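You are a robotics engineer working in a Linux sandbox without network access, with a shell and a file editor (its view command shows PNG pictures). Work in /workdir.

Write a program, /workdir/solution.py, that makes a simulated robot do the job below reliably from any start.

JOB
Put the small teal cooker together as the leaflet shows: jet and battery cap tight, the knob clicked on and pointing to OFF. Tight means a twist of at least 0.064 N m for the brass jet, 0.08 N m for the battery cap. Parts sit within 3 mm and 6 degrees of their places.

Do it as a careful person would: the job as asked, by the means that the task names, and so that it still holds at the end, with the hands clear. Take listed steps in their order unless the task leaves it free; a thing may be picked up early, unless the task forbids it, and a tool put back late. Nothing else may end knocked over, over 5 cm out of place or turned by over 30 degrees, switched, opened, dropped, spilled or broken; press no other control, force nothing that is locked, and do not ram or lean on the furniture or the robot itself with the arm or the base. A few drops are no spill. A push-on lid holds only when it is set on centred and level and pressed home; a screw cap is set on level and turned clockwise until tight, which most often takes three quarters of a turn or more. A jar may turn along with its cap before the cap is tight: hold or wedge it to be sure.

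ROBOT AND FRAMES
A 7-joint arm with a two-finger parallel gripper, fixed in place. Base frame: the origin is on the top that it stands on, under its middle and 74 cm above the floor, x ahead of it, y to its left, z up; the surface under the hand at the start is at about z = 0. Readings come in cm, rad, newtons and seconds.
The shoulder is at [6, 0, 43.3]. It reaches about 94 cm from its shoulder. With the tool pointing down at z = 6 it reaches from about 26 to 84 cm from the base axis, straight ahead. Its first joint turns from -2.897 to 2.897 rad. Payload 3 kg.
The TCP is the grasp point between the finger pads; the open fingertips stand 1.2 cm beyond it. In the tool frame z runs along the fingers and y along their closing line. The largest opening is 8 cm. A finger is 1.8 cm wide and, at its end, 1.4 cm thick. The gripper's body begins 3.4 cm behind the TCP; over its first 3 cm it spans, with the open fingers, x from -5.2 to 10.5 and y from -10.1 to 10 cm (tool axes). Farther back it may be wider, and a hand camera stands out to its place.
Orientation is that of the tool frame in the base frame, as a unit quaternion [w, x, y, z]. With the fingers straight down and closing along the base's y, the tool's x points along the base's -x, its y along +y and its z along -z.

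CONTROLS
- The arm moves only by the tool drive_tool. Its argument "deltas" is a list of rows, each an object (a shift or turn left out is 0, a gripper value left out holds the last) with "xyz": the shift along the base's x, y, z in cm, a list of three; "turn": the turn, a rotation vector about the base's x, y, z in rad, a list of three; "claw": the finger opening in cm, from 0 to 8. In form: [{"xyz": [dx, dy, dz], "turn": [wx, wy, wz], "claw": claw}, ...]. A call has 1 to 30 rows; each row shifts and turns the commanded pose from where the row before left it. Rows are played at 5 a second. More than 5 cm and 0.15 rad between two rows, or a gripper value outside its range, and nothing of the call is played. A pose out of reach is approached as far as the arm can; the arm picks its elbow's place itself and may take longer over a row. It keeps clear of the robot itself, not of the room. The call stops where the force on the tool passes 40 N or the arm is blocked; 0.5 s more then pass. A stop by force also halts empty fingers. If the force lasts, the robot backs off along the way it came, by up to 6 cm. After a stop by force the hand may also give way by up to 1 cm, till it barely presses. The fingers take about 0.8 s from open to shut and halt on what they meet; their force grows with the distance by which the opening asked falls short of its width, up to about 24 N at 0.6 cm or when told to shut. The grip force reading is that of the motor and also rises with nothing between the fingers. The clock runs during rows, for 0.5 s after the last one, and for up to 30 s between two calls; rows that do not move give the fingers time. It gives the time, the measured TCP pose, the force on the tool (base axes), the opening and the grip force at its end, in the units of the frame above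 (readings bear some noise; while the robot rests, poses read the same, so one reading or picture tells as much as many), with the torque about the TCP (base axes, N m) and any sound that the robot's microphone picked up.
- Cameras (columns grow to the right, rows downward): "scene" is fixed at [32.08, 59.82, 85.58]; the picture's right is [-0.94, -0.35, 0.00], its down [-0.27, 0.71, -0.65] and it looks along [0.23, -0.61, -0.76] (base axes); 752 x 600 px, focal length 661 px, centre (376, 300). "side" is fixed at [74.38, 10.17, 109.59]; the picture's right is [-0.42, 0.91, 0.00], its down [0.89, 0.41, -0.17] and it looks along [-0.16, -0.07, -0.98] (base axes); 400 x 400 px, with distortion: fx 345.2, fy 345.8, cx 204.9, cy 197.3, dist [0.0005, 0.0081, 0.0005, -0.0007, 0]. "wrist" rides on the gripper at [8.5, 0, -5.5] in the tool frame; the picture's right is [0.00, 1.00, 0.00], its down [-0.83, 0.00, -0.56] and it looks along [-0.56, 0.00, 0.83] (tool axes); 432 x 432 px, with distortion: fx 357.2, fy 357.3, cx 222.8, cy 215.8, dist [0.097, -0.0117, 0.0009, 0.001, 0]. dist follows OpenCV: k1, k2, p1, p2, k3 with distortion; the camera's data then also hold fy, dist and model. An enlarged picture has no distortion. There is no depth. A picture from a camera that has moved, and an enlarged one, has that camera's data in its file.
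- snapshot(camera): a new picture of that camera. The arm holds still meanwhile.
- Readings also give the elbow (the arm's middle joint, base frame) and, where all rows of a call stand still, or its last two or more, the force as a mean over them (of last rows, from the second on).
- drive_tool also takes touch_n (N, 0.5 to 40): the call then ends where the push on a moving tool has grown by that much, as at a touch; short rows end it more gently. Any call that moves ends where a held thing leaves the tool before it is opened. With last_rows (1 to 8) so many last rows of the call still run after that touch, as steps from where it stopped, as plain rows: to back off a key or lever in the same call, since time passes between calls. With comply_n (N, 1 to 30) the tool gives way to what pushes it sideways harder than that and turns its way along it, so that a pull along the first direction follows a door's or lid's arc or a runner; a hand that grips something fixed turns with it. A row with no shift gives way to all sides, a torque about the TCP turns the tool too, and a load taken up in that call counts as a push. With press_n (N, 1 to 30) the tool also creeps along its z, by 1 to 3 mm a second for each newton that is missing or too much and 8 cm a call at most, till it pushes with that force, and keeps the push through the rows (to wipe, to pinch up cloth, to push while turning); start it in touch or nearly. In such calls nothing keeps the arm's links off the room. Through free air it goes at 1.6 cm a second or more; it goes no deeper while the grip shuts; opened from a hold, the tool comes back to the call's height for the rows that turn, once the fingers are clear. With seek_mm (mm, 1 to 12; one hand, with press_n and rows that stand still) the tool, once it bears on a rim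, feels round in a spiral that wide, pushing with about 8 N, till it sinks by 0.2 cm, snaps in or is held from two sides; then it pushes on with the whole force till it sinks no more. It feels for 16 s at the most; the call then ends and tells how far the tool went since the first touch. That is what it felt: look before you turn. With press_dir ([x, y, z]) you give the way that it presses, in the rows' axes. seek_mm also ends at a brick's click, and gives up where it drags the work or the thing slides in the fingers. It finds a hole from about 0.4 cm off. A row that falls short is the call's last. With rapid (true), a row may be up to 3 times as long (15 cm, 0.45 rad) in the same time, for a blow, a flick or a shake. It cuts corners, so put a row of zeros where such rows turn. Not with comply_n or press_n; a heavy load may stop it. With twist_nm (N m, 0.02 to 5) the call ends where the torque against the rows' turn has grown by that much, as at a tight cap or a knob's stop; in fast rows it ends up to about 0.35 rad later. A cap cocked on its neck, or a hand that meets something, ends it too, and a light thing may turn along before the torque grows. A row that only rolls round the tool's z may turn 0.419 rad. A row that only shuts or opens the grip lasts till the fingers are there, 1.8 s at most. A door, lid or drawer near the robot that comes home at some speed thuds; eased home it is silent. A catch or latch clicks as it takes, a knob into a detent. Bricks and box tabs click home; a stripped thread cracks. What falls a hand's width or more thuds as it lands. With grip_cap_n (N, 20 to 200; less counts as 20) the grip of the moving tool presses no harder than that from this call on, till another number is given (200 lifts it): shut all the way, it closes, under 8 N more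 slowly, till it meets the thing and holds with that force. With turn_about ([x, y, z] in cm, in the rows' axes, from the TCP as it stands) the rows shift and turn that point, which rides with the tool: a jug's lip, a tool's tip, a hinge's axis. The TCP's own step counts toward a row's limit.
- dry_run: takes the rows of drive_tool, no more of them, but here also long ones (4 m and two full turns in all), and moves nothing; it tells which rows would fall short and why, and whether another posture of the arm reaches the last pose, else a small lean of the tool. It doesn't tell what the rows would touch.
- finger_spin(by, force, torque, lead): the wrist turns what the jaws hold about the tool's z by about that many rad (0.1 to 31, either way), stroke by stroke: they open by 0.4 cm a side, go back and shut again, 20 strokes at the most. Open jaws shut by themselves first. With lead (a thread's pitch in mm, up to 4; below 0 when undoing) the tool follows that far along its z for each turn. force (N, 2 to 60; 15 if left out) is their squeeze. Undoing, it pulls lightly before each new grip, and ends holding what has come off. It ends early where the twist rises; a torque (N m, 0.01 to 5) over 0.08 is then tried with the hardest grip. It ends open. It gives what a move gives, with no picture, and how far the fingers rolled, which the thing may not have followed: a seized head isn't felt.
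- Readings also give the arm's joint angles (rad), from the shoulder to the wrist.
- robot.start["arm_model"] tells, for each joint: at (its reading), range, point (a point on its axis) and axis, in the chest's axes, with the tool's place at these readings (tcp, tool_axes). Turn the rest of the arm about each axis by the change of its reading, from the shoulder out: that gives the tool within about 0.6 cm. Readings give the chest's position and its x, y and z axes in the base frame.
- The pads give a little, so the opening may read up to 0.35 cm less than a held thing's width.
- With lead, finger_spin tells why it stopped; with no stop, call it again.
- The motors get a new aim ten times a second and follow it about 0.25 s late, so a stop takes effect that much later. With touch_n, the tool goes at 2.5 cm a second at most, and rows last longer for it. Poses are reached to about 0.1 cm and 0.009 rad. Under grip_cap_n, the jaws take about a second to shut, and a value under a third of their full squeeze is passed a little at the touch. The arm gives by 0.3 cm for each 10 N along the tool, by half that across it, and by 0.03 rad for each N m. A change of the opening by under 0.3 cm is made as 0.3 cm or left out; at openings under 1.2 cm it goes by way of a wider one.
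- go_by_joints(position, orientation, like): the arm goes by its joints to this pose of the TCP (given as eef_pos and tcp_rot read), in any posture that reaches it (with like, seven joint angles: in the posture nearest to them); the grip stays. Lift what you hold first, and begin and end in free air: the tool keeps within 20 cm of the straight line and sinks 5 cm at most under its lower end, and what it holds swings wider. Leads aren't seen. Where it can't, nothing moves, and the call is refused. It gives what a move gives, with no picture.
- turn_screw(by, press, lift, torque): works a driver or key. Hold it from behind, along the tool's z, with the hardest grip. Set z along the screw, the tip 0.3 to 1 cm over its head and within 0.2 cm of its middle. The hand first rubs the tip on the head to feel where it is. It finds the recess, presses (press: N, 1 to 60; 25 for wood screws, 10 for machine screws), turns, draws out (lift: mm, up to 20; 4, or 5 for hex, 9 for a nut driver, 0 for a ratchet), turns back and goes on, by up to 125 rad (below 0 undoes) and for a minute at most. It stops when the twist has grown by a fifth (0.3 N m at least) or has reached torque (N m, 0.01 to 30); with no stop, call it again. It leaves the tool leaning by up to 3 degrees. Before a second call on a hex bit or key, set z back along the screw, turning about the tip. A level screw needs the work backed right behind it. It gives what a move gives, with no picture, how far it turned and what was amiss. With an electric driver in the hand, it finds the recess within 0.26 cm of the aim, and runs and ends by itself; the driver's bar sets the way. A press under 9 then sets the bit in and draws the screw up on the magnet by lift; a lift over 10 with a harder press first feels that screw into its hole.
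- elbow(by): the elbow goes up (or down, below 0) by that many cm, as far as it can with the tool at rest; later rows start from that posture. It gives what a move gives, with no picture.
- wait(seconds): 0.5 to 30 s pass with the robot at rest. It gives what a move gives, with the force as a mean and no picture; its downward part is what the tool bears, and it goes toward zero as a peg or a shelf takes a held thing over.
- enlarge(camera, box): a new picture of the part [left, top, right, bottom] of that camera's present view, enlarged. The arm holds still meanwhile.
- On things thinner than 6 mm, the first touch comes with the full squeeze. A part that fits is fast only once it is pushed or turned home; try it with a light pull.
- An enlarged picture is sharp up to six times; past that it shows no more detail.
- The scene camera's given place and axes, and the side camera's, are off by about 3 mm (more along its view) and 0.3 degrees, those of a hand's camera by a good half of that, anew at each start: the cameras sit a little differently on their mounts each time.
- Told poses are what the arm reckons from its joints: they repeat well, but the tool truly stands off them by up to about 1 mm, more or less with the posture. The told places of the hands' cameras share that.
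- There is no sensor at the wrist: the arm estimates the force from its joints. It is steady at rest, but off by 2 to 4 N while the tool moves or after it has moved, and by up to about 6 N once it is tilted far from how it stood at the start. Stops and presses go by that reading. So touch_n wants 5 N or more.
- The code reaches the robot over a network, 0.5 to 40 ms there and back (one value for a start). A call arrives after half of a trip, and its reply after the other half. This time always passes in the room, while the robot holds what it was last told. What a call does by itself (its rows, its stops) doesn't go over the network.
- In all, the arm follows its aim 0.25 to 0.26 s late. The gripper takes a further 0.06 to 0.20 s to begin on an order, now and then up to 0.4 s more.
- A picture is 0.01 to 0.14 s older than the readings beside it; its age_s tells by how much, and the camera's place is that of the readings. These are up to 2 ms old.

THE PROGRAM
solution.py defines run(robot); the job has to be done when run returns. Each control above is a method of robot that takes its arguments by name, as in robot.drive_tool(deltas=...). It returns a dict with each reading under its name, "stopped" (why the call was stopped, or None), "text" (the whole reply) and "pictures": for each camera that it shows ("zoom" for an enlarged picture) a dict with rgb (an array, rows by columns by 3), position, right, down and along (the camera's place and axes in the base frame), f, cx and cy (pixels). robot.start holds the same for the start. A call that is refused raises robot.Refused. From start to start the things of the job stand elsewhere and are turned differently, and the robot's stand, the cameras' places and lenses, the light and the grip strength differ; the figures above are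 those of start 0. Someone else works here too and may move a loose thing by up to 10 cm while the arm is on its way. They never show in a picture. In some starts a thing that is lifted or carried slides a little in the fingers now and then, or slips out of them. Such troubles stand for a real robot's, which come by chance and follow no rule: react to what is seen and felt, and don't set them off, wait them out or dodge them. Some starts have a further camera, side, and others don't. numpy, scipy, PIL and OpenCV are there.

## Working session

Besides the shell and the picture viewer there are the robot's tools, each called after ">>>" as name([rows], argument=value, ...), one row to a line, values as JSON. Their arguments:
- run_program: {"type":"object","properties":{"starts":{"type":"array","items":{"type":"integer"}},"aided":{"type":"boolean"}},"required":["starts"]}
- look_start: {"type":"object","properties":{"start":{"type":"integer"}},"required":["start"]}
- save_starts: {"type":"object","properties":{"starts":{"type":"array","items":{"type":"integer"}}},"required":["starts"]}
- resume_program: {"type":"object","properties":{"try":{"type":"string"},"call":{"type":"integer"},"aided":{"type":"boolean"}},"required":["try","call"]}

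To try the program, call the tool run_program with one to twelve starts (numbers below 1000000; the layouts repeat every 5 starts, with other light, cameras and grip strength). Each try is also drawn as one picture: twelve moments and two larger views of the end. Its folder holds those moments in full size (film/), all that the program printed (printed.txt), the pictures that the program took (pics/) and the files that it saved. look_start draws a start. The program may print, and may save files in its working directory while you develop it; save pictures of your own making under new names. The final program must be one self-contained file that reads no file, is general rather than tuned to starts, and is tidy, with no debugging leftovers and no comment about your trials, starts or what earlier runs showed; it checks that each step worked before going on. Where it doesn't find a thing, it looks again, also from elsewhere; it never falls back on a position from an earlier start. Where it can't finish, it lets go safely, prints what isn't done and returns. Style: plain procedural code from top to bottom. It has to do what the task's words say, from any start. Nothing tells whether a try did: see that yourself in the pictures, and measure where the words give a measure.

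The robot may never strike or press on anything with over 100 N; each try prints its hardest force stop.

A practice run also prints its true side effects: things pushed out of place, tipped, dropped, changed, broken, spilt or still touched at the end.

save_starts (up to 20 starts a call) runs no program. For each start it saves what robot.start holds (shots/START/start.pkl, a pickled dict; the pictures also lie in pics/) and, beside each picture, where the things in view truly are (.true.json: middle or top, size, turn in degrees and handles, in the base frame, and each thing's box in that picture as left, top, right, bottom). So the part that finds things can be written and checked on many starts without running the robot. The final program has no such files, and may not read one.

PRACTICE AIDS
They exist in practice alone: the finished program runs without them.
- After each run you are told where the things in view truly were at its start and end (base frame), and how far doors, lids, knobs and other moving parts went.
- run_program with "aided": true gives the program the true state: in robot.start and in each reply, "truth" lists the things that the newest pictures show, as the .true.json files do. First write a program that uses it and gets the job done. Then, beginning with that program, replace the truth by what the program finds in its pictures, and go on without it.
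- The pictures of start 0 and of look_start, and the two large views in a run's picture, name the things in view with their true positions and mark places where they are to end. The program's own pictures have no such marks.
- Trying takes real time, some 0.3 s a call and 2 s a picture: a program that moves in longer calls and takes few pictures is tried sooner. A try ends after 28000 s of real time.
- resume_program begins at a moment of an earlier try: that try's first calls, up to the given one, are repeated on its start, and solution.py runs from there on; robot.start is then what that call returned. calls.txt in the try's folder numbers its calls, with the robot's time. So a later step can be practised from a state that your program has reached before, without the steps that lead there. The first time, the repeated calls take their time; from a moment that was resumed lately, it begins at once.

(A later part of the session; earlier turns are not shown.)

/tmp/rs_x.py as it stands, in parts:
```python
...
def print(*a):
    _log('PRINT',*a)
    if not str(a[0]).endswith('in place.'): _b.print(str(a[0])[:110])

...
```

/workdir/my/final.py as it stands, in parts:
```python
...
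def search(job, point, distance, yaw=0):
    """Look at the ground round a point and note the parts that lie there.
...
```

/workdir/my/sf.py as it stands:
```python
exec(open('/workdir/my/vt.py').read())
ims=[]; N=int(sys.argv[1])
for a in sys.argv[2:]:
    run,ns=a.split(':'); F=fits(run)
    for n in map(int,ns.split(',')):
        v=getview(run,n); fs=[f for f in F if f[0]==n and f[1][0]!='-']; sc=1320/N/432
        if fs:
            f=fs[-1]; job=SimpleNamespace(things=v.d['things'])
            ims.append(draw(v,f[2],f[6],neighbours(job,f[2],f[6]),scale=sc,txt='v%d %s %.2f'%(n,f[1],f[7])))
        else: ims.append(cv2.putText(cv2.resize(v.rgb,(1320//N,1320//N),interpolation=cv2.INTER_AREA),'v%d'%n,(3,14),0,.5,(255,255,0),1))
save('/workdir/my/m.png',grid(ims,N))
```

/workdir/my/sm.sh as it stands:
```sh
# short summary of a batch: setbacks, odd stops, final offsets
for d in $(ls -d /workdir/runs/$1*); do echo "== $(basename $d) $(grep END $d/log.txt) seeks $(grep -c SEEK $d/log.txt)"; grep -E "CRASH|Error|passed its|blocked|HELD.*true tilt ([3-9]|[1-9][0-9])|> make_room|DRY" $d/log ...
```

>>> run_program(starts=[47,48,49,50,51,52,53,54,55,56,57,58], aided=true)

```text
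start 47: the program ran to its end; ended at 623 s after 370 calls; force stops 0; side effects: none; picture: runs/043_start47/film.png
truly, at the start (base frame, cm): small teal cooker middle [49.1, -7.9, 4.2], turned 136.0 degrees; mixing tube middle [39.8, 11.4, 3.1], turned 139.0 degrees; copper air collar middle [33.5, 16.7, 1.7], turned 139.0 degrees; spill dish middle [27.6, 5.1, 1.8], turned 139.0 degrees; burner cup middle [26.0, 21.9, 2.1], turned 139.0 degrees; brass flame ring middle [41.9, 19.7, 1.9], turned 139.0 degrees; black burner disc middle [34.7, 25.7, 1.7], turned 139.0 degrees; black pot rest middle [66.0, -30.8, 4.3], turned 136.0 degrees; spark battery middle [15.3, 10.5, 3.5], turned 139.0 degrees; chrome dial ring middle [83.3, -24.7, 1.5], turned 136.0 degrees; brass jet middle [71.2, -12.9, 1.9], turned 136.0 degrees; battery cap middle [19.8, 15.6, 2.4], turned 139.0 degrees; pointer knob middle [77.1, -18.7, 2.3], turned 136.0 degrees; cooker parts board middle [29.9, 13.7, 1.1], turned 139.0 degrees
truly, at the end (base frame, cm): small teal cooker middle [49.1, -7.8, 4.2], turned 136.0 degrees; mixing tube middle [47.9, -9.1, 6.1], turned 136.0 degrees; copper air collar middle [47.9, -9.1, 5.1], turned 95.0 degrees; spill dish middle [47.8, -9.1, 6.3], turned 145.0 degrees; burner cup middle [47.9, -9.1, 8.3], turned 75.0 degrees; brass flame ring middle [47.9, -9.1, 9.6], turned 104.0 degrees; black burner disc middle [47.9, -9.0, 10.5], turned 85.0 degrees; black pot rest middle [47.7, -9.2, 9.5], turned -44.0 degrees; spark battery middle [62.4, -4.0, 6.5], turned 174.0 degrees; chrome dial ring middle [52.3, 5.6, 6.7], turned -18.0 degrees; brass jet middle [47.8, -9.1, 5.9], turned -56.0 degrees; battery cap middle [62.4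, -4.1, 8.0], turned 99.0 degrees; pointer knob middle [52.3, 5.7, 8.5], turned 136.0 degrees; cooker parts board middle [69.8, -26.9, 0.5], turned 136.0 degrees; cooker leaflet middle [29.2, -30.4, 13.3], turned 136.0 degrees
The cooker is put together.

start 48: the program ran to its end; ended at 624 s after 366 calls; force stops 0; side effects: none; picture: runs/043_start48/film.png
truly, at the start (base frame, cm): small teal cooker middle [49.8, -6.2, 4.2], turned 140.0 degrees; mixing tube middle [39.6, 11.2, 3.1], turned 134.0 degrees; copper air collar middle [33.7, 17.0, 1.7], turned 134.0 degrees; spill dish middle [26.9, 5.9, 1.8], turned 134.0 degrees; burner cup middle [26.7, 22.8, 2.1], turned 134.0 degrees; brass flame ring middle [42.4, 19.2, 1.9], turned 134.0 degrees; black burner disc middle [35.8, 25.8, 1.7], turned 134.0 degrees; black pot rest middle [66.0, -31.4, 4.3], turned 134.0 degrees; spark battery middle [15.1, 12.4, 3.5], turned 134.0 degrees; chrome dial ring middle [83.6, -25.8, 1.5], turned 134.0 degrees; brass jet middle [71.8, -13.6, 1.9], turned 134.0 degrees; battery cap middle [20.0, 17.1, 2.4], turned 134.0 degrees; pointer knob middle [77.6, -19.6, 2.3], turned 134.0 degrees; cooker leaflet middle [26.3, -29.8, 13.3], turned 130.0 degrees; cooker parts board middle [70.0, -27.6, 0.5], turned 134.0 degrees
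truly, at the end (base frame, cm): small teal cooker middle [49.8, -6.3, 4.2], turned 140.0 degrees; mixing tube middle [48.7, -7.7, 6.1], turned 50.0 degrees; copper air collar middle [48.7, -7.7, 5.1], turned 94.0 degrees; spill dish middle [48.6, -7.7, 6.3], turned 73.0 degrees; burner cup middle [48.7, -7.7, 8.3], turned 74.0 degrees; brass flame ring middle [48.8, -7.7, 9.6], turned 134.0 degrees; black burner disc middle [48.8, -7.8, 10.5], turned 84.0 degrees; black pot rest middle [48.6, -7.7, 9.5], turned -39.0 degrees; spark battery middle [62.9, -1.6, 6.5], turned -179.0 degrees; chrome dial ring middle [52.1, 7.4, 6.7], turned -16.0 degrees; brass jet middle [48.6, -7.7, 5.9], turned -159.0 degrees; battery cap middle [62.9, -1.6, 8.0], turned 103.0 degrees; pointer knob middle [52.2, 7.4, 8.5], turned 140.0 degrees; cooker parts board middle [70.0, -27.6, 0.5], turned 134.0 degrees; cooker leaflet middle [26.3, -29.8, 13.3], turned 130.0 degrees
The cooker is put together.

start 49: the program ran to its end; ended at 661 s after 391 calls; force stops 0; side effects: none; picture: runs/043_start49/film.png
truly, at the start (base frame, cm): small teal cooker middle [28.6, -39.1, 4.2], turned 89.0 degrees; mixing tube middle [35.5, -19.5, 3.1], turned 91.0 degrees; copper air collar middle [35.1, -11.3, 1.7], turned 91.0 degrees; spill dish middle [22.6, -14.7, 1.8], turned 91.0 degrees; burner cup middle [34.0, -2.2, 2.1], turned 91.0 degrees; brass flame ring middle [43.0, -15.5, 1.9], turned 91.0 degrees; black burner disc middle [42.6, -6.1, 1.7], turned 91.0 degrees; black pot rest middle [23.5, -67.2, 4.3], turned 90.0 degrees; spark battery middle [18.4, -1.9, 3.5], turned 91.0 degrees; chrome dial ring middle [40.0, -75.3, 1.5], turned 90.0 degrees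; brass jet middle [39.9, -58.3, 1.9], turned 90.0 degrees; battery cap middle [25.2, -1.8, 2.4], turned 91.0 degrees; pointer knob middle [40.0, -66.6, 2.3], turned 90.0 degrees; cooker leaflet middle [-4.0, -42.4, 13.3], turned 100.0 degrees
truly, at the end (base frame, cm): small teal cooker middle [28.6, -39.0, 4.2], turned 89.0 degrees; mixing tube middle [26.8, -39.1, 6.1], turned 89.0 degrees; copper air collar middle [26.8, -39.1, 5.1], turned 50.0 degrees; spill dish middle [26.8, -39.0, 6.3], turned 100.0 degrees; burner cup middle [26.8, -39.1, 8.3], turned 30.0 degrees; brass flame ring middle [26.8, -39.1, 9.6], turned 60.0 degrees; black burner disc middle [26.8, -39.2, 10.5], turned 40.0 degrees; black pot rest middle [26.7, -39.2, 9.5], turned -91.0 degrees; spark battery middle [40.5, -46.3, 6.5], turned 118.0 degrees; chrome dial ring middle [40.7, -32.3, 6.7], turned -40.0 degrees; brass jet middle [26.7, -39.0, 5.9], turned 150.0 degrees; battery cap middle [40.4, -46.3, 8.0], turned 78.0 degrees; pointer knob middle [40.7, -32.3, 8.5], turned 89.0 degrees; cooker parts board middle [29.0, -67.2, 0.5], turned 90.0 degrees; cooker leaflet middle [-4.0, -42.4, 13.3], turned 100.0 degrees
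Setback: the battery cap is not where it was seen.
The cooker is put together.

start 50: the program ran to its end; ended at 655 s after 382 calls; force stops 0; side effects: none; picture: runs/043_start50/film.png
truly, at the start (base frame, cm): small teal cooker middle [49.9, -8.3, 4.2], turned 136.0 degrees; mixing tube middle [39.9, 11.6, 3.1], turned 138.0 degrees; copper air collar middle [33.7, 16.9, 1.7], turned 138.0 degrees; spill dish middle [27.7, 5.4, 1.8], turned 138.0 degrees; burner cup middle [26.2, 22.3, 2.1], turned 138.0 degrees; brass flame ring middle [42.1, 19.8, 1.9], turned 138.0 degrees; black burner disc middle [35.0, 25.9, 1.7], turned 138.0 degrees; black pot rest middle [65.6, -31.6, 4.3], turned 135.0 degrees; spark battery middle [15.4, 11.0, 3.5], turned 138.0 degrees; chrome dial ring middle [83.0, -25.7, 1.5], turned 135.0 degrees; brass jet middle [71.0, -13.7, 1.9], turned 135.0 degrees; battery cap middle [20.0, 16.0, 2.4], turned 138.0 degrees; pointer knob middle [76.9, -19.6, 2.3], turned 135.0 degrees; cooker leaflet middle [29.3, -29.4, 13.3], turned 132.0 degrees; cooker parts board middle [30.0, 14.0, 1.1], turned 138.0 degrees; cooker parts board middle [69.4, -27.7, 0.5], turned 135.0 degrees
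truly, at the end (base frame, cm): small teal cooker middle [49.9, -8.3, 4.2], turned 136.0 degrees; mixing tube middle [48.6, -9.6, 6.1], turned 136.0 degrees; copper air collar middle [48.7, -9.6, 5.1], turned 94.0 degrees; spill dish middle [48.6, -9.7, 6.3], turned 144.0 degrees; burner cup middle [48.6, -9.6, 8.3], turned 74.0 degrees; brass flame ring middle [48.6, -9.6, 9.6], turned 94.0 degrees; black burner disc middle [48.6, -9.6, 10.5], turned 84.0 degrees; black pot rest middle [48.8, -9.8, 9.5], turned -44.0 degrees; spark battery middle [63.3, -4.6, 6.5], turned 174.0 degrees; chrome dial ring middle [53.3, 5.2, 6.7], turned -25.0 degrees; brass jet middle [48.7, -9.7, 5.9], turned -35.0 degrees; battery cap middle [63.3, -4.6, 8.0], turned 101.0 degrees; pointer knob middle [53.2, 5.1, 8.5], turned 136.0 degrees; cooker parts board middle [69.4, -27.7, 0.5], turned 135.0 degrees; cooker leaflet middle [29.3, -29.4, 13.3], turned 132.0 degrees
The cooker is put together.

start 51: the program ran to its end; ended at 692 s after 418 calls; force stops 0; side effects: none; picture: runs/043_start51/film.png
truly, at the start (base frame, cm): small teal cooker middle [28.3, -40.1, 4.2], turned 87.0 degrees; mixing tube middle [33.9, -20.9, 3.1], turned 90.0 degrees; copper air collar middle [33.7, -12.7, 1.7], turned 90.0 degrees; spill dish middle [21.1, -16.0, 1.8], turned 90.0 degrees; burner cup middle [32.6, -3.6, 2.1], turned 90.0 degrees; brass flame ring middle [41.5, -17.0, 1.9], turned 90.0 degrees; black burner disc middle [41.3, -7.6, 1.7], turned 90.0 degrees; black pot rest middle [23.2, -68.2, 4.3], turned 90.0 degrees; spark battery middle [17.0, -3.2, 3.5], turned 90.0 degrees; chrome dial ring middle [39.8, -76.3, 1.5], turned 90.0 degrees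; brass jet middle [39.6, -59.3, 1.9], turned 90.0 degrees; battery cap middle [23.8, -3.1, 2.4], turned 90.0 degrees; pointer knob middle [39.7, -67.6, 2.3], turned 90.0 degrees; cooker parts board middle [29.1, -11.9, 1.1], turned 90.0 degrees; cooker leaflet middle [-1.7, -40.5, 13.3], turned 84.0 degrees
truly, at the end (base frame, cm): small teal cooker middle [28.3, -40.1, 4.2], turned 87.0 degrees; mixing tube middle [26.4, -40.0, 6.1], turned 87.0 degrees; copper air collar middle [26.4, -40.1, 5.1], turned 47.0 degrees; spill dish middle [26.4, -39.9, 6.3], turned 97.0 degrees; burner cup middle [26.4, -40.0, 8.3], turned 37.0 degrees; brass flame ring middle [26.4, -40.0, 9.6], turned 68.0 degrees; black burner disc middle [26.5, -40.0, 10.5], turned 37.0 degrees; black pot rest middle [26.4, -39.9, 9.5], turned -93.0 degrees; spark battery middle [39.9, -47.7, 6.5], turned 108.0 degrees; chrome dial ring middle [40.6, -33.7, 6.7], turned -43.0 degrees; battery cap middle [39.9, -47.6, 8.0], turned 59.0 degrees; pointer knob middle [40.6, -33.7, 8.5], turned 88.0 degrees; cooker parts board middle [28.7, -68.2, 0.5], turned 90.0 degrees; cooker leaflet middle [-1.7, -40.5, 13.3], turned 84.0 degrees
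Setback: the spill dish slipped out of the fingers.
The cooker is put together.

start 52: the program ran to its end; ended at 651 s after 385 calls; force stops 0; side effects: none; picture: runs/043_start52/film.png
truly, at the start (base frame, cm): small teal cooker middle [49.1, -7.9, 4.2], turned 136.0 degrees; mixing tube middle [39.8, 11.4, 3.1], turned 139.0 degrees; copper air collar middle [33.5, 16.7, 1.7], turned 139.0 degrees; spill dish middle [27.6, 5.1, 1.8], turned 139.0 degrees; burner cup middle [26.0, 21.9, 2.1], turned 139.0 degrees; brass flame ring middle [41.9, 19.7, 1.9], turned 139.0 degrees; black burner disc middle [34.7, 25.7, 1.7], turned 139.0 degrees; black pot rest middle [66.0, -30.8, 4.3], turned 136.0 degrees; spark battery middle [15.3, 10.5, 3.5], turned 139.0 degrees; chrome dial ring middle [83.3, -24.7, 1.5], turned 136.0 degrees; brass jet middle [71.2, -12.9, 1.9], turned 136.0 degrees; battery cap middle [19.8, 15.6, 2.4], turned 139.0 degrees; pointer knob middle [77.1, -18.7, 2.3], turned 136.0 degrees; cooker leaflet middle [29.2, -30.4, 13.3], turned 136.0 degrees; cooker parts board middle [69.8, -26.9, 0.5], turned 136.0 degrees
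truly, at the end (base frame, cm): small teal cooker middle [48.7, -7.7, 4.2], turned 137.0 degrees; mixing tube middle [47.5, -9.0, 6.1], turned 135.0 degrees; copper air collar middle [47.5, -9.0, 5.1], turned 96.0 degrees; spill dish middle [47.4, -9.1, 6.3], turned 145.0 degrees; burner cup middle [47.6, -9.0, 8.3], turned 76.0 degrees; brass flame ring middle [47.6, -9.0, 9.6], turned 31.0 degrees; black burner disc middle [47.7, -9.1, 10.5], turned 86.0 degrees; black pot rest middle [66.0, -30.8, 4.3], turned 136.0 degrees; spark battery middle [62.0, -3.8, 6.5], turned 176.0 degrees; chrome dial ring middle [83.3, -24.7, 1.5], turned 136.0 degrees; battery cap middle [62.0, -3.7, 8.6], turned 100.0 degrees; pointer knob middle [77.1, -18.7, 2.3], turned 136.0 degrees; cooker parts board middle [69.8, -26.9, 0.5], turned 136.0 degrees; cooker parts board middle [29.9, 13.7, 1.1], turned 139.0 degrees; cooker leaflet middle [29.2, -30.4, 13.3], turned 136.0 degrees
Setback: the flame ring slipped out of the fingers.
Setback: the arm fell short of a pose.
Setback: the arm fell short of a pose.
Setback: the arm fell short of a pose.
Setback: the arm fell short of a pose.
Setback: the battery cap is not where it was seen.
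Setback: the arm fell short of a pose.
Setback: the arm fell short of a pose.
Not done: battery cap, dial ring, knob, pot rest.

start 53: the program ran to its end; ended at 672 s after 386 calls; force stops 0; side effects: none; picture: runs/043_start53/film.png
truly, at the start (base frame, cm): small teal cooker middle [49.8, -6.2, 4.2], turned 140.0 degrees; mixing tube middle [39.6, 11.2, 3.1], turned 134.0 degrees; copper air collar middle [33.7, 17.0, 1.7], turned 134.0 degrees; spill dish middle [26.9, 5.9, 1.8], turned 134.0 degrees; burner cup middle [26.7, 22.8, 2.1], turned 134.0 degrees; brass flame ring middle [42.4, 19.2, 1.9], turned 134.0 degrees; black burner disc middle [35.8, 25.8, 1.7], turned 134.0 degrees; black pot rest middle [66.0, -31.4, 4.3], turned 134.0 degrees; spark battery middle [15.1, 12.4, 3.5], turned 134.0 degrees; chrome dial ring middle [83.6, -25.8, 1.5], turned 134.0 degrees; brass jet middle [71.8, -13.6, 1.9], turned 134.0 degrees; battery cap middle [20.0, 17.1, 2.4], turned 134.0 degrees; pointer knob middle [77.6, -19.6, 2.3], turned 134.0 degrees; cooker parts board middle [29.9, 14.4, 1.1], turned 134.0 degrees
truly, at the end (base frame, cm): small teal cooker middle [49.8, -6.2, 4.2], turned 140.0 degrees; mixing tube middle [48.6, -7.5, 6.1], turned 139.0 degrees; copper air collar middle [48.6, -7.5, 5.1], turned 93.0 degrees; spill dish middle [48.6, -7.6, 6.3], turned 73.0 degrees; burner cup middle [48.5, -7.5, 8.3], turned 73.0 degrees; brass flame ring middle [48.5, -7.5, 9.6], turned 134.0 degrees; black burner disc middle [48.6, -7.5, 10.5], turned 84.0 degrees; black pot rest middle [48.7, -7.7, 9.5], turned -40.0 degrees; spark battery middle [62.8, -1.5, 6.5], turned 164.0 degrees; chrome dial ring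 middle [52.2, 7.5, 6.7], turned -17.0 degrees; brass jet middle [48.6, -7.6, 5.9], turned -160.0 degrees; battery cap middle [62.9, -1.5, 8.0], turned 103.0 degrees; pointer knob middle [52.1, 7.5, 8.5], turned 140.0 degrees; cooker parts board middle [70.0, -27.6, 0.5], turned 134.0 degrees; cooker leaflet middle [26.3, -29.8, 13.3], turned 130.0 degrees
Setback: the mixing tube is not where it was seen.
The cooker is put together.

start 54: the program ran to its end; ended at 675 s after 387 calls; force stops 0; side effects: none; picture: runs/043_start54/film.png
truly, at the start (base frame, cm): small teal cooker middle [28.6, -39.1, 4.2], turned 89.0 degrees; mixing tube middle [35.5, -19.5, 3.1], turned 91.0 degrees; copper air collar middle [35.1, -11.3, 1.7], turned 91.0 degrees; spill dish middle [22.6, -14.7, 1.8], turned 91.0 degrees; burner cup middle [34.0, -2.2, 2.1], turned 91.0 degrees; brass flame ring middle [43.0, -15.5, 1.9], turned 91.0 degrees; black burner disc middle [42.6, -6.1, 1.7], turned 91.0 degrees; black pot rest middle [23.5, -67.2, 4.3], turned 90.0 degrees; spark battery middle [18.4, -1.9, 3.5], turned 91.0 degrees; chrome dial ring middle [40.0, -75.3, 1.5], turned 90.0 degrees; brass jet middle [39.9, -58.3, 1.9], turned 90.0 degrees; battery cap middle [25.2, -1.8, 2.4], turned 91.0 degrees; pointer knob middle [39.9, -66.6, 2.3], turned 90.0 degrees; cooker leaflet middle [-4.0, -42.4, 13.3], turned 100.0 degrees; cooker parts board middle [29.0, -67.2, 0.5], turned 90.0 degrees
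truly, at the end (base frame, cm): small teal cooker middle [28.6, -39.1, 4.2], turned 89.0 degrees; mixing tube middle [26.8, -39.0, 6.1], turned 89.0 degrees; copper air collar middle [26.9, -39.0, 5.1], turned 50.0 degrees; spill dish middle [26.8, -39.1, 6.3], turned 100.0 degrees; burner cup middle [26.9, -39.0, 8.3], turned 30.0 degrees; brass flame ring middle [26.8, -39.1, 9.6], turned 60.0 degrees; black burner disc middle [26.8, -39.1, 10.5], turned 40.0 degrees; black pot rest middle [26.8, -39.2, 9.5], turned -91.0 degrees; spark battery middle [40.4, -46.3, 6.5], turned 118.0 degrees; chrome dial ring middle [40.7, -32.3, 6.7], turned -41.0 degrees; brass jet middle [26.7, -39.0, 5.9], turned 149.0 degrees; battery cap middle [40.4, -46.3, 8.0], turned 54.0 degrees; pointer knob middle [40.7, -32.3, 8.5], turned 91.0 degrees; cooker parts board middle [29.0, -67.2, 0.5], turned 90.0 degrees; cooker leaflet middle [-4.0, -42.4, 13.3], turned 100.0 degrees
Setback: the knob is not where it was seen.
The cooker is put together.

start 55: the program ran to its end; ended at 646 s after 372 calls; force stops 0; side effects: none; picture: runs/043_start55/film.png
truly, at the start (base frame, cm): small teal cooker middle [49.9, -8.3, 4.2], turned 136.0 degrees; mixing tube middle [39.9, 11.6, 3.1], turned 138.0 degrees; copper air collar middle [33.7, 16.9, 1.7], turned 138.0 degrees; spill dish middle [27.7, 5.4, 1.8], turned 138.0 degrees; burner cup middle [26.2, 22.3, 2.1], turned 138.0 degrees; brass flame ring middle [42.1, 19.8, 1.9], turned 138.0 degrees; black burner disc middle [35.0, 25.9, 1.7], turned 138.0 degrees; black pot rest middle [65.6, -31.6, 4.3], turned 135.0 degrees; spark battery middle [15.4, 11.0, 3.5], turned 138.0 degrees; chrome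 dial ring middle [83.0, -25.7, 1.5], turned 135.0 degrees; brass jet middle [71.0, -13.7, 1.9], turned 135.0 degrees; battery cap middle [20.0, 16.0, 2.4], turned 138.0 degrees; pointer knob middle [76.9, -19.6, 2.3], turned 135.0 degrees; cooker parts board middle [30.0, 14.0, 1.1], turned 138.0 degrees
truly, at the end (base frame, cm): small teal cooker middle [49.9, -8.3, 4.2], turned 136.0 degrees; mixing tube middle [48.6, -9.6, 6.1], turned 136.0 degrees; copper air collar middle [48.7, -9.6, 5.1], turned 94.0 degrees; spill dish middle [48.6, -9.6, 6.3], turned 143.0 degrees; burner cup middle [48.6, -9.6, 8.3], turned 74.0 degrees; brass flame ring middle [48.7, -9.7, 9.6], turned 94.0 degrees; black burner disc middle [48.6, -9.7, 10.5], turned 84.0 degrees; black pot rest middle [48.6, -9.7, 9.5], turned -44.0 degrees; spark battery middle [63.3, -4.6, 6.5], turned 174.0 degrees; chrome dial ring middle [53.3, 5.2, 6.7], turned -19.0 degrees; brass jet middle [48.6, -9.6, 5.9], turned -44.0 degrees; battery cap middle [63.3, -4.6, 8.0], turned 99.0 degrees; pointer knob middle [53.3, 5.1, 8.5], turned 137.0 degrees; cooker parts board middle [69.4, -27.7, 0.5], turned 135.0 degrees; cooker leaflet middle [29.3, -29.4, 13.3], turned 132.0 degrees
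The cooker is put together.

start 56: the program ran to its end; ended at 635 s after 388 calls; force stops 0; side effects: none; picture: runs/043_start56/film.png
truly, at the start (base frame, cm): small teal cooker middle [28.3, -40.1, 4.2], turned 87.0 degrees; mixing tube middle [33.9, -20.9, 3.1], turned 90.0 degrees; copper air collar middle [33.7, -12.7, 1.7], turned 90.0 degrees; spill dish middle [21.1, -16.0, 1.8], turned 90.0 degrees; burner cup middle [32.6, -3.6, 2.1], turned 90.0 degrees; brass flame ring middle [41.5, -17.0, 1.9], turned 90.0 degrees; black burner disc middle [41.3, -7.6, 1.7], turned 90.0 degrees; black pot rest middle [23.2, -68.2, 4.3], turned 90.0 degrees; spark battery middle [17.0, -3.2, 3.5], turned 90.0 degrees; chrome dial ring middle [39.8, -76.3, 1.5], turned 90.0 degrees; brass jet middle [39.6, -59.3, 1.9], turned 90.0 degrees; battery cap middle [23.8, -3.1, 2.4], turned 90.0 degrees; pointer knob middle [39.7, -67.6, 2.3], turned 90.0 degrees; cooker leaflet middle [-1.7, -40.5, 13.3], turned 84.0 degrees; cooker parts board middle [28.7, -68.2, 0.5], turned 90.0 degrees
truly, at the end (base frame, cm): small teal cooker middle [28.4, -40.1, 4.2], turned 87.0 degrees; mixing tube middle [26.5, -40.0, 6.1], turned 86.0 degrees; copper air collar middle [26.6, -40.0, 5.1], turned 47.0 degrees; spill dish middle [26.5, -40.0, 6.3], turned 97.0 degrees; burner cup middle [26.5, -40.0, 8.3], turned 37.0 degrees; brass flame ring middle [26.5, -39.9, 9.6], turned 67.0 degrees; black burner disc middle [26.5, -40.0, 10.5], turned 38.0 degrees; black pot rest middle [26.5, -40.1, 9.5], turned -93.0 degrees; spark battery middle [39.9, -47.7, 6.5], turned 108.0 degrees; chrome dial ring middle [40.7, -33.6, 6.7], turned -42.0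 degrees; brass jet middle [26.5, -40.0, 5.9], turned 150.0 degrees; battery cap middle [40.0, -47.6, 8.0], turned 58.0 degrees; pointer knob middle [40.6, -33.6, 8.5], turned 87.0 degrees; cooker parts board middle [28.7, -68.2, 0.5], turned 90.0 degrees; cooker leaflet middle [-1.7, -40.5, 13.3], turned 84.0 degrees
The cooker is put together.

start 57: the program ran to its end; ended at 694 s after 390 calls; force stops 0; side effects: none; picture: runs/043_start57/film.png
truly, at the start (base frame, cm): small teal cooker middle [49.1, -7.9, 4.2], turned 136.0 degrees; mixing tube middle [39.8, 11.4, 3.1], turned 139.0 degrees; copper air collar middle [33.5, 16.7, 1.7], turned 139.0 degrees; spill dish middle [27.6, 5.1, 1.8], turned 139.0 degrees; burner cup middle [26.0, 21.9, 2.1], turned 139.0 degrees; brass flame ring middle [41.9, 19.6, 1.9], turned 139.0 degrees; black burner disc middle [34.7, 25.7, 1.7], turned 139.0 degrees; black pot rest middle [65.9, -30.9, 4.3], turned 136.0 degrees; spark battery middle [15.4, 10.5, 3.5], turned 139.0 degrees; chrome dial ring middle [83.3, -24.8, 1.5], turned 136.0 degrees; brass jet middle [71.2, -12.9, 1.9], turned 136.0 degrees; battery cap middle [19.8, 15.6, 2.4], turned 139.0 degrees; pointer knob middle [77.1, -18.7, 2.3], turned 136.0 degrees; cooker parts board middle [29.9, 13.7, 1.1], turned 139.0 degrees
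truly, at the end (base frame, cm): small teal cooker middle [49.1, -7.9, 4.2], turned 136.0 degrees; mixing tube middle [47.9, -9.3, 6.1], turned 136.0 degrees; copper air collar middle [48.0, -9.3, 5.1], turned 95.0 degrees; spill dish middle [47.9, -9.1, 6.3], turned 144.0 degrees; burner cup middle [48.0, -9.3, 8.3], turned 75.0 degrees; brass flame ring middle [48.0, -9.3, 9.6], turned 114.0 degrees; black burner disc middle [48.1, -9.3, 10.5], turned 85.0 degrees; black pot rest middle [47.9, -9.3, 9.5], turned -44.0 degrees; chrome dial ring middle [52.5, 5.6, 6.7], turned -18.0 degrees; brass jet middle [47.9, -9.2, 5.9], turned -43.0 degrees; battery cap middle [62.5, -4.2, 8.0], turned 106.0 degrees; pointer knob middle [52.4, 5.6, 8.5], turned 138.0 degrees; cooker parts board middle [69.8, -26.9, 0.5], turned 136.0 degrees; cooker leaflet middle [29.2, -30.5, 13.3], turned 136.0 degrees
Setback: the flame ring is not where it was seen.
The cooker is put together.

start 58: the program ran to its end; ended at 692 s after 399 calls; force stops 0; side effects: none; picture: runs/043_start58/film.png
truly, at the start (base frame, cm): small teal cooker middle [49.8, -6.2, 4.2], turned 140.0 degrees; mixing tube middle [39.6, 11.2, 3.1], turned 134.0 degrees; copper air collar middle [33.7, 17.0, 1.7], turned 134.0 degrees; spill dish middle [26.9, 5.9, 1.8], turned 134.0 degrees; burner cup middle [26.7, 22.8, 2.1], turned 134.0 degrees; brass flame ring middle [42.4, 19.2, 1.9], turned 134.0 degrees; black burner disc middle [35.8, 25.8, 1.7], turned 134.0 degrees; black pot rest middle [66.0, -31.4, 4.3], turned 134.0 degrees; spark battery middle [15.1, 12.4, 3.5], turned 134.0 degrees; chrome dial ring middle [83.6, -25.8, 1.5], turned 134.0 degrees;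 brass jet middle [71.8, -13.6, 1.9], turned 134.0 degrees; battery cap middle [20.0, 17.1, 2.4], turned 134.0 degrees; pointer knob middle [77.6, -19.6, 2.3], turned 134.0 degrees; cooker leaflet middle [26.3, -29.8, 13.3], turned 130.0 degrees; cooker parts board middle [70.0, -27.6, 0.5], turned 134.0 degrees
truly, at the end (base frame, cm): small teal cooker middle [49.8, -6.2, 4.2], turned 140.0 degrees; mixing tube middle [48.6, -7.7, 6.1], turned 49.0 degrees; copper air collar middle [48.6, -7.7, 5.1], turned 93.0 degrees; spill dish middle [48.6, -7.7, 6.3], turned 70.0 degrees; burner cup middle [48.5, -7.7, 8.3], turned 74.0 degrees; brass flame ring middle [48.5, -7.7, 9.6], turned 134.0 degrees; black burner disc middle [48.5, -7.7, 10.5], turned 84.0 degrees; black pot rest middle [48.5, -7.6, 9.5], turned -40.0 degrees; spark battery middle [62.8, -1.7, 6.5], turned 165.0 degrees; chrome dial ring middle [52.1, 7.4, 6.7], turned -25.0 degrees; brass jet middle [48.6, -7.6, 5.9], turned -153.0 degrees; battery cap middle [62.8, -1.6, 8.0], turned 99.0 degrees; pointer knob middle [52.1, 7.4, 8.5], turned 140.0 degrees; cooker parts board middle [70.0, -27.6, 0.5], turned 134.0 degrees; cooker leaflet middle [26.3, -29.8, 13.3], turned 130.0 degrees
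Setback: the spill dish slipped out of the fingers.
The cooker is put together.
```

```bash
cd /workdir; sh my/sm.sh 043; awk '/> screw_home battery cap/{f=1} f{print; n++} n>34{exit}' runs/043_start52/log.txt | cut -c1-230
```

```text
== 043_start47 370 623 END real 1003 cpu 46 seeks 0
== 043_start48 366 624 END real 1041 cpu 45 seeks 0
== 043_start49 391 661 END real 1039 cpu 63 seeks 1
== 043_start50 382 655 END real 1095 cpu 48 seeks 1
== 043_start51 418 692 END real 1120 cpu 66 seeks 1
172 303 HELD spill dish err [0.03 -0.10 0.46] true tilt 3 est tilt 2.6 change [0.01 -0.10 0.03]
240 390 HELD burner disc err [0.03 -0.01 0.37] true tilt 3 est tilt 0.4 change [0.07 0.01 -0.13]
251 402 DRY would fall short: row 15 (row 15: the arm would meet the robot's body; short by 0.8 cm and 0.0 rad; no clear posture r
252 402 DRY would fall short: row 21 (row 21: the arm would meet the robot's body; short by 0.8 cm and 0.0 rad; no clear posture r
252 402 > make_room battery
== 043_start52 385 651 END real 1148 cpu 117 seeks 3
57 66 HELD jet err [-0.13 0.01 0.09] true tilt 3 est tilt 0.2 change [-0.00 -0.03 -0.00]
148 281 HELD spill dish err [0.03 -0.00 0.45] true tilt 3 est tilt 2.5 change [0.04 -0.04 0.01]
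== 043_start53 386 672 END real 1075 cpu 77 seeks 1
== 043_start54 387 675 END real 1102 cpu 84 seeks 0
== 043_start55 372 646 END real 1014 cpu 45 seeks 1
== 043_start56 388 635 END real 1045 cpu 46 seeks 0
221 346 DRY would fall short: row 14, 15 (row 14: the arm would meet the robot's body; short by 0.4 cm and 0.0 rad; no clear postu
221 346 > make_room battery
== 043_start57 390 694 END real 1109 cpu 76 seeks 1
145 274 HELD spill dish err [-0.03 -0.00 0.32] true tilt 3 est tilt 2.0 change [0.03 -0.02 0.00]
== 043_start58 399 692 END real 1069 cpu 67 seeks 0
```

```bash
cd /workdir; awk '/> fit_part battery cap/{f=1} f{print; n++} n>62{exit}' runs/043_start52/log.txt | cut -c1-220
```

```text
272 469 > fit_part battery cap
272 469 > put_down
272 469 > fetch battery cap
272 469 > pick_up battery cap
273 470 . drive_tool 2  [61.38 -4.84 15.20] F [0.7 -0.6 -0.9] op 4.03 J [-0.23 0.52 0.13 2.18 -0.15 0.45 -0.61]  
273 470 > hover_over battery cap
275 474 . drive_tool 15  [23.08 17.48 7.80] F [2.1 -0.8 -0.6] op 4.03 J [0.36 0.50 0.29 2.65 -0.07 0.70 0.22]  
275 474 GRIP battery cap yaw -150 lean 40
276 474 FIT v87 reach_for |battery cap| s 0.55 [19.76 15.54 1.00] yaw 0.0 tilt 0.0 d [-0.01 -0.01 0.00] t 0.1 TRUE err [-0.04 -0.06 -0.00] tilt 0 yaw 139.0
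277 476 . drive_tool 6 touch [21.59 16.57 5.79] F [0.4 -1.8 -0.2] op 4.03 J [0.38 0.56 0.26 2.67 -0.10 0.61 0.23]  
278 479 . drive_tool 9 touch [19.75 15.60 3.19] F [1.2 -1.0 0.8] op 4.03 J [0.41 0.66 0.23 2.68 -0.12 0.52 0.24]  
279 479 FIT v88 reach_for |battery cap| s 0.45 [19.77 15.57 1.00] yaw -0.0 tilt 0.0 d [0.01 0.04 0.00] t 0.1 TRUE err [-0.03 -0.03 -0.00] tilt 0 yaw 139.0
280 480 . drive_tool 2  [19.77 15.59 3.33] F [0.9 -1.4 1.0] op 2.82 J [0.41 0.65 0.23 2.68 -0.12 0.52 0.24]  
281 481 . drive_tool 2  [19.73 15.56 3.88] F [0.0 0.2 -0.8] op 2.82 J [0.40 0.63 0.24 2.69 -0.12 0.53 0.24]  
282 482 . drive_tool 4  [19.70 15.58 7.81] F [-0.2 -0.5 -1.9] op 2.82 J [0.35 0.48 0.30 2.76 -0.07 0.62 0.21]  
282 482 > set_down battery cap
284 488 . drive_tool 25  [66.89 -4.39 12.25] F [-0.2 -1.0 0.2] op 2.82 J [-0.06 1.11 -0.02 1.10 0.01 1.64 -0.01]  
285 488 FIT v89 carry_to_cooker |battery tube| s 0.64 [62.43 -4.09 6.26] yaw 135.9 tilt 0.0 d [-0.05 -0.08 0.06] t 0.2 
286 488 FIT v90 measure_grip |battery cap| s 0.53 [66.86 -4.41 9.92] yaw -34.1 tilt 1.0 d [0.00 -0.02 0.00] t 0.1 TRUE err [-0.04 0.09 -0.08] tilt 0 yaw 105.0
286 488 held battery cap err [-0.03 0.09 -0.08] true tilt 0 est tilt 0.4 change [0.01 -0.01 -0.00]
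287 490 . drive_tool 4  [62.35 -4.04 12.22] F [-0.1 -0.3 -1.6] op 2.82 J [-0.06 0.94 -0.02 1.43 0.02 1.48 -0.01]  
288 491 . drive_tool 6 touch [62.45 -4.04 10.49] F [0.1 -1.6 -0.8] op 2.82 J [-0.06 0.98 -0.02 1.40 0.02 1.46 -0.01]  
289 494 . drive_tool 12 touch [62.49 -4.08 10.01] F [-1.5 -1.9 -1.0] op 2.82 J [-0.06 0.99 -0.02 1.40 0.02 1.46 -0.01]  STOP stopped in row 9: the force on the tool changed by as much as was aske
290 494 FIT v91 measure_grip |battery cap| s 0.36 [62.54 -4.07 7.55] yaw -34.1 tilt 0.4 d [0.05 0.03 -0.13] t 0.1 TRUE err [0.04 0.03 -0.15] tilt 1 yaw 104.0
291 494 FIT v92 measure_grip |battery cap| s 0.52 [62.94 -4.10 7.47] yaw -34.3 tilt 7.5 d [0.40 0.24 -0.21] t 0.3 TRUE err [0.44 -0.00 -0.23] tilt 1 yaw 104.0
291 494 HELD battery cap err [0.38 0.00 -0.01] true tilt 1 est tilt 7.5 change [0.35 0.21 0.01]
292 512 . drive_tool 5 SEEK [62.01 -3.80 9.46] F [13.6 -5.7 3.0] op 2.82 J [-0.05 0.98 -0.02 1.44 0.01 1.42 0.00]  
293 512 FIT v93 measure_grip |battery cap| s 0.47 [62.47 -3.87 6.92] yaw -34.2 tilt 8.6 d [0.03 -0.00 -0.23] t 0.1 TRUE err [0.47 0.03 -0.28] tilt 0 yaw 102.0
294 512 FIT v94 measure_grip |battery cap| s 0.54 [62.53 -3.86 6.88] yaw -34.3 tilt 9.5 d [0.06 0.03 -0.28] t 0.2 TRUE err [0.53 0.04 -0.32] tilt 0 yaw 102.0
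294 512 HELD battery cap err [0.42 0.05 -0.06] true tilt 0 est tilt 8.1 change [0.00 -0.00 -0.00]
295 514 . drive_tool 2  [62.01 -3.80 9.45] F [0.0 0.0 -1.1] op 4.03 J [-0.05 0.98 -0.02 1.44 0.01 1.42 0.00]  
296 515 . drive_tool 3  [61.36 -3.50 12.47] F [0.5 -1.0 -1.3] op 4.03 J [-0.05 0.90 -0.02 1.49 0.01 1.45 0.00]  
296 515 PRINT Setback: the arm fell short of a pose.
297 516 . drive_tool 3  [61.36 -3.49 12.87] F [0.2 -0.5 -0.7] op 4.03 J [-0.05 0.89 -0.02 1.50 0.01 1.45 0.00]  
297 516 > fit_part battery cap
297 516 > put_down
297 516 > fetch battery cap
297 516 > pick_up battery cap
298 517 . drive_tool 2  [61.36 -3.49 12.85] F [0.2 -0.5 -0.6] op 4.03 J [-0.05 0.89 -0.02 1.50 0.01 1.45 0.00]  
298 517 > hover_over battery cap
300 521 . drive_tool 9  [62.13 -3.76 14.73] F [-0.2 -1.4 -2.0] op 4.03 J [-0.04 0.53 -0.02 2.16 0.01 0.44 0.00]  
300 521 GRIP battery cap yaw 176 lean 1
301 521 FIT v95 reach_for |battery cap| s 0.34 [62.25 -3.85 7.14] yaw -34.2 tilt 8.1 d [-0.14 -0.09 0.02] t 0.1 TRUE err [0.25 0.05 -0.06] tilt 0 yaw 101.0
302 523 . drive_tool 5 touch [61.95 -3.81 12.54] F [-0.8 -0.9 -0.7] op 4.03 J [-0.04 0.58 -0.02 2.15 0.01 0.40 0.00]  
303 525 . drive_tool 9 touch [61.95 -3.83 9.21] F [-1.5 -1.3 0.1] op 4.03 J [-0.04 0.67 -0.02 2.12 0.01 0.35 -0.00]  
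304 525 FIT v96 reach_for |battery cap| s 0.32 [62.18 -3.91 7.14] yaw -34.2 tilt 8.1 d [-0.02 -0.10 0.01] t 0.1 TRUE err [0.18 -0.01 -0.06] tilt 0 yaw 101.0
305 526 . drive_tool 2  [61.94 -3.83 9.21] F [-0.7 -1.3 0.2] op 2.82 J [-0.05 0.67 -0.02 2.12 0.01 0.35 -0.01]  
306 527 . drive_tool 2  [61.89 -3.72 9.28] F [4.2 -0.1 -11.5] op 2.82 J [-0.05 0.67 -0.01 2.12 0.01 0.35 -0.01]  
307 528 . drive_tool 1  [61.94 -3.95 9.23] F [-1.1 0.3 -14.5] op 2.82 J [-0.05 0.67 -0.02 2.11 0.02 0.36 0.00]  
308 530 . drive_tool 2  [61.96 -3.96 9.23] F [-0.3 -0.5 -0.6] op 4.03 J [-0.05 0.67 -0.02 2.11 0.02 0.36 -0.00]  
309 531 . drive_tool 3  [62.03 -4.00 13.35] F [-0.6 -0.6 -1.5] op 4.03 J [-0.05 0.57 -0.02 2.15 0.01 0.43 -0.00]  
309 531 PRINT Setback: the arm fell short of a pose.
310 532 . drive_tool 3  [62.03 -4.00 13.34] F [-0.6 -0.6 -1.4] op 4.03 J [-0.05 0.57 -0.02 2.15 0.01 0.43 -0.00]  
310 532 > fit_part battery cap
310 532 > put_down
310 532 > fetch battery cap
310 532 > pick_up battery cap
311 533 . drive_tool 2  [62.03 -4.00 13.34] F [-0.6 -0.6 -1.4] op 4.03 J [-0.05 0.57 -0.02 2.15 0.01 0.43 -0.00]  
311 533 > hover_over battery cap
313 536 . drive_tool 3  [61.84 -3.79 14.75] F [-0.3 -0.1 -0.8] op 4.03 J [-0.04 0.53 -0.03 2.16 0.00 0.46 0.01]  
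313 536 GRIP battery cap yaw 176 lean 1
314 536 FIT v97 reach_for |battery cap| s 0.30 [62.26 -4.03 7.14] yaw -34.2 tilt 8.1 d [0.13 -0.06 -0.01] t 0.2 TRUE err [0.26 -0.03 -0.06] tilt 0 yaw 100.0
315 538 . drive_tool 5 touch [61.98 -3.96 12.58] F [-0.4 -0.7 0.4] op 4.03 J [-0.04 0.58 -0.03 2.14 0.00 0.42 0.00]  
```

```bash
cd /workdir; cat > my/sk.py <<'E'
import glob,re,sys
import numpy as np
for f in sorted(glob.glob('runs/0[3-9]*_start*/log.txt')):
    if f[5:8]<sys.argv[1]: continue
    L=open(f).read().split('\n'); prev=None;name=None
    for l in L:
        m=re.search(r'> set_down (.*)',l)
        if m: name=m.group(1)
        m=re.search(r'^\d+ (\d+) \. drive_tool (\d+) (touch|SEEK)? ?\[([^\]]*)\] F \[([^\]]*)\].*\] (.*)',l)
        if m:
            p=np.array(m.group(4).split(),float); t=int(m.group(1))
            if m.group(3)=='SEEK': print(f[5:16],name,t-pt,'s',np.round(p-prev,2),m.group(5),m.group(6)[:60])
            prev=p; pt=t
E
python3 my/sk.py 033; ls runs/043_start52 | grep -v "^v\|^job" ; sed -n 290,296p runs/043_start52/calls.txt | cut -c1-400
```

```text
033_start15 battery cap 8 s [-0.03  0.   -0.49] 1.3 2.1 4.1  STOP stopped in row 5: it sank and bears again, or is held 
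033_start18 battery cap 2 s [-0.05 -0.02 -0.54] 0.2 2.0 0.0  STOP stopped in row 5: it sank and bears again, or is held 
033_start18 dial ring 3 s [-0.03  0.04 -0.73] -1.4 1.3 0.9  STOP stopped in row 5: it sank and bears again, or is held 
038_start21 spill dish 3 s [ 0.06  0.06 -0.56] -0.6 0.5 0.7  STOP stopped in row 5: it sank and bears again, or is held 
038_start21 burner cup 16 s [ 0.07  0.45 -0.22] -2.1 -0.5 0.5  STOP stopped in row 5: it sank and bears again, or is held 
038_start21 battery cap 4 s [-0.09  0.19 -0.57] 0.0 -0.8 1.8  STOP stopped in row 5: it sank and bears again, or is held 
038_start23 battery cap 3 s [-0.05  0.01 -0.55] 1.7 0.8 3.8  STOP stopped in row 5: it sank and bears again, or is held 
038_start23 knob 3 s [-0.06  0.01 -0.86] -2.6 1.6 4.0  STOP stopped in row 5: it sank and bears again, or is held 
038_start24 battery cap 2 s [-0.02  0.03 -0.51] 2.2 -1.2 0.3  STOP stopped in row 5: it sank and bears again, or is held 
038_start26 battery 17 s [ 0.14 -0.07 -0.01] 1.1 -1.4 7.6  
038_start26 battery 17 s [-0.05 -0.11 -0.04] -0.4 0.8 7.4  
038_start26 battery 17 s [-0.01 -0.09 -0.03] 0.2 0.1 6.4  
038_start26 knob 7 s [-0.06  0.06 -0.82] -0.1 -3.1 3.6  STOP stopped in row 5: it sank and bears again, or is held 
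038_start29 spill dish 10 s [-0.13  0.26 -0.56] 0.8 -0.2 -0.1  STOP stopped in row 5: it sank and bears again, or is held 
038_start29 battery cap 3 s [-0.02  0.06 -0.58] -0.9 0.7 0.9  STOP stopped in row 5: it sank and bears again, or is held 
038_start31 battery cap 7 s [-0.06  0.05 -0.48] 0.6 -0.8 2.2  STOP stopped in row 5: it sank and bears again, or is held 
038_start33 spill dish 8 s [-0.1   0.1  -0.41] 0.6 -0.5 2.1  STOP stopped in row 5: it sank and bears again, or is held 
041_start35 battery cap 2 s [-0.11 -0.02 -0.61] 1.7 2.0 -1.6  STOP stopped in row 5: it sank and bears again, or is held 
041_start37 battery 7 s [-0.18 -0.04 -1.35] 1.1 0.1 -0.4  STOP stopped in row 5: it sank and bears again, or is held 
041_start38 battery cap 2 s [-0.05 -0.03 -0.58] -1.1 0.0 4.6  STOP stopped in row 5: it sank and bears again, or is held 
041_start42 battery cap 4 s [-0.03 -0.06 -0.59] -0.4 -0.2 0.8  STOP stopped in row 5: it sank and bears again, or is held 
041_start43 spill dish 8 s [-0.14 -0.03 -0.47] 1.6 1.6 0.0  STOP stopped in row 5: it sank and bears again, or is held 
041_start43 battery cap 4 s [-0.15  0.16 -0.61] -1.1 -0.4 -1.8  STOP stopped in row 5: it sank and bears again, or is held 
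041_start43 knob 4 s [ 0.03 -0.09 -0.87] 1.0 -2.2 0.2  STOP stopped in row 5: it sank and bears again, or is held 
041_start44 jet 9 s [-0.1   0.14 -0.31] 2.1 0.1 -0.8  STOP stopped in row 5: it sank and bears again, or is held 
041_start44 battery 4 s [-0.08  0.12 -1.55] 0.7 3.1 0.3  STOP stopped in row 5: it sank and bears again, or is held 
043_start49 dial ring 3 s [-0.02  0.04 -0.75] -0.3 0.3 2.1  STOP stopped in row 5: it sank and bears again, or is held 
043_start50 battery cap 4 s [-0.08 -0.04 -0.59] -0.1 0.5 2.2  STOP stopped in row 5: it sank and bears again, or is held 
043_start51 spill dish 9 s [-0.07  0.09 -0.53] 2.2 -1.5 0.8  STOP stopped in row 5: it sank and bears again, or is held 
043_start52 jet 8 s [-0.2   0.03 -0.29] 0.1 -1.0 0.1  STOP stopped in row 5: it sank and bears again, or is held 
043_start52 spill dish 9 s [-0.25  0.06 -0.53] -0.7 -0.1 1.0  STOP stopped in row 5: it sank and bears again, or is held 
043_start52 battery cap 18 s [-0.48  0.28 -0.55] 13.6 -5.7 3.0  
043_start53 battery cap 4 s [-0.17  0.07 -0.58] 2.9 -1.2 1.8  STOP stopped in row 5: it sank and bears again, or is held 
043_start55 jet 6 s [-0.14 -0.02 -0.27] -0.7 0.1 0.5  STOP stopped in row 5: it sank and bears again, or is held 
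043_start57 spill dish 8 s [ 0.01  0.18 -0.47] 2.0 2.0 3.6  STOP stopped in row 5: it sank and bears again, or is held 
calls.txt
film
film.png
fits.pkl
log.txt
pics
printed.txt
solution.py
290 493.7 s enlarge
291 493.9 s enlarge
292 511.7 s drive_tool
293 511.7 s enlarge
294 511.8 s enlarge
295 514.1 s drive_tool
296 515.2 s drive_tool
```

```bash
cd /workdir; python3 my/sf.py 3 043_start52:89,90,91,92,94,96
```

```text
(no output)
```

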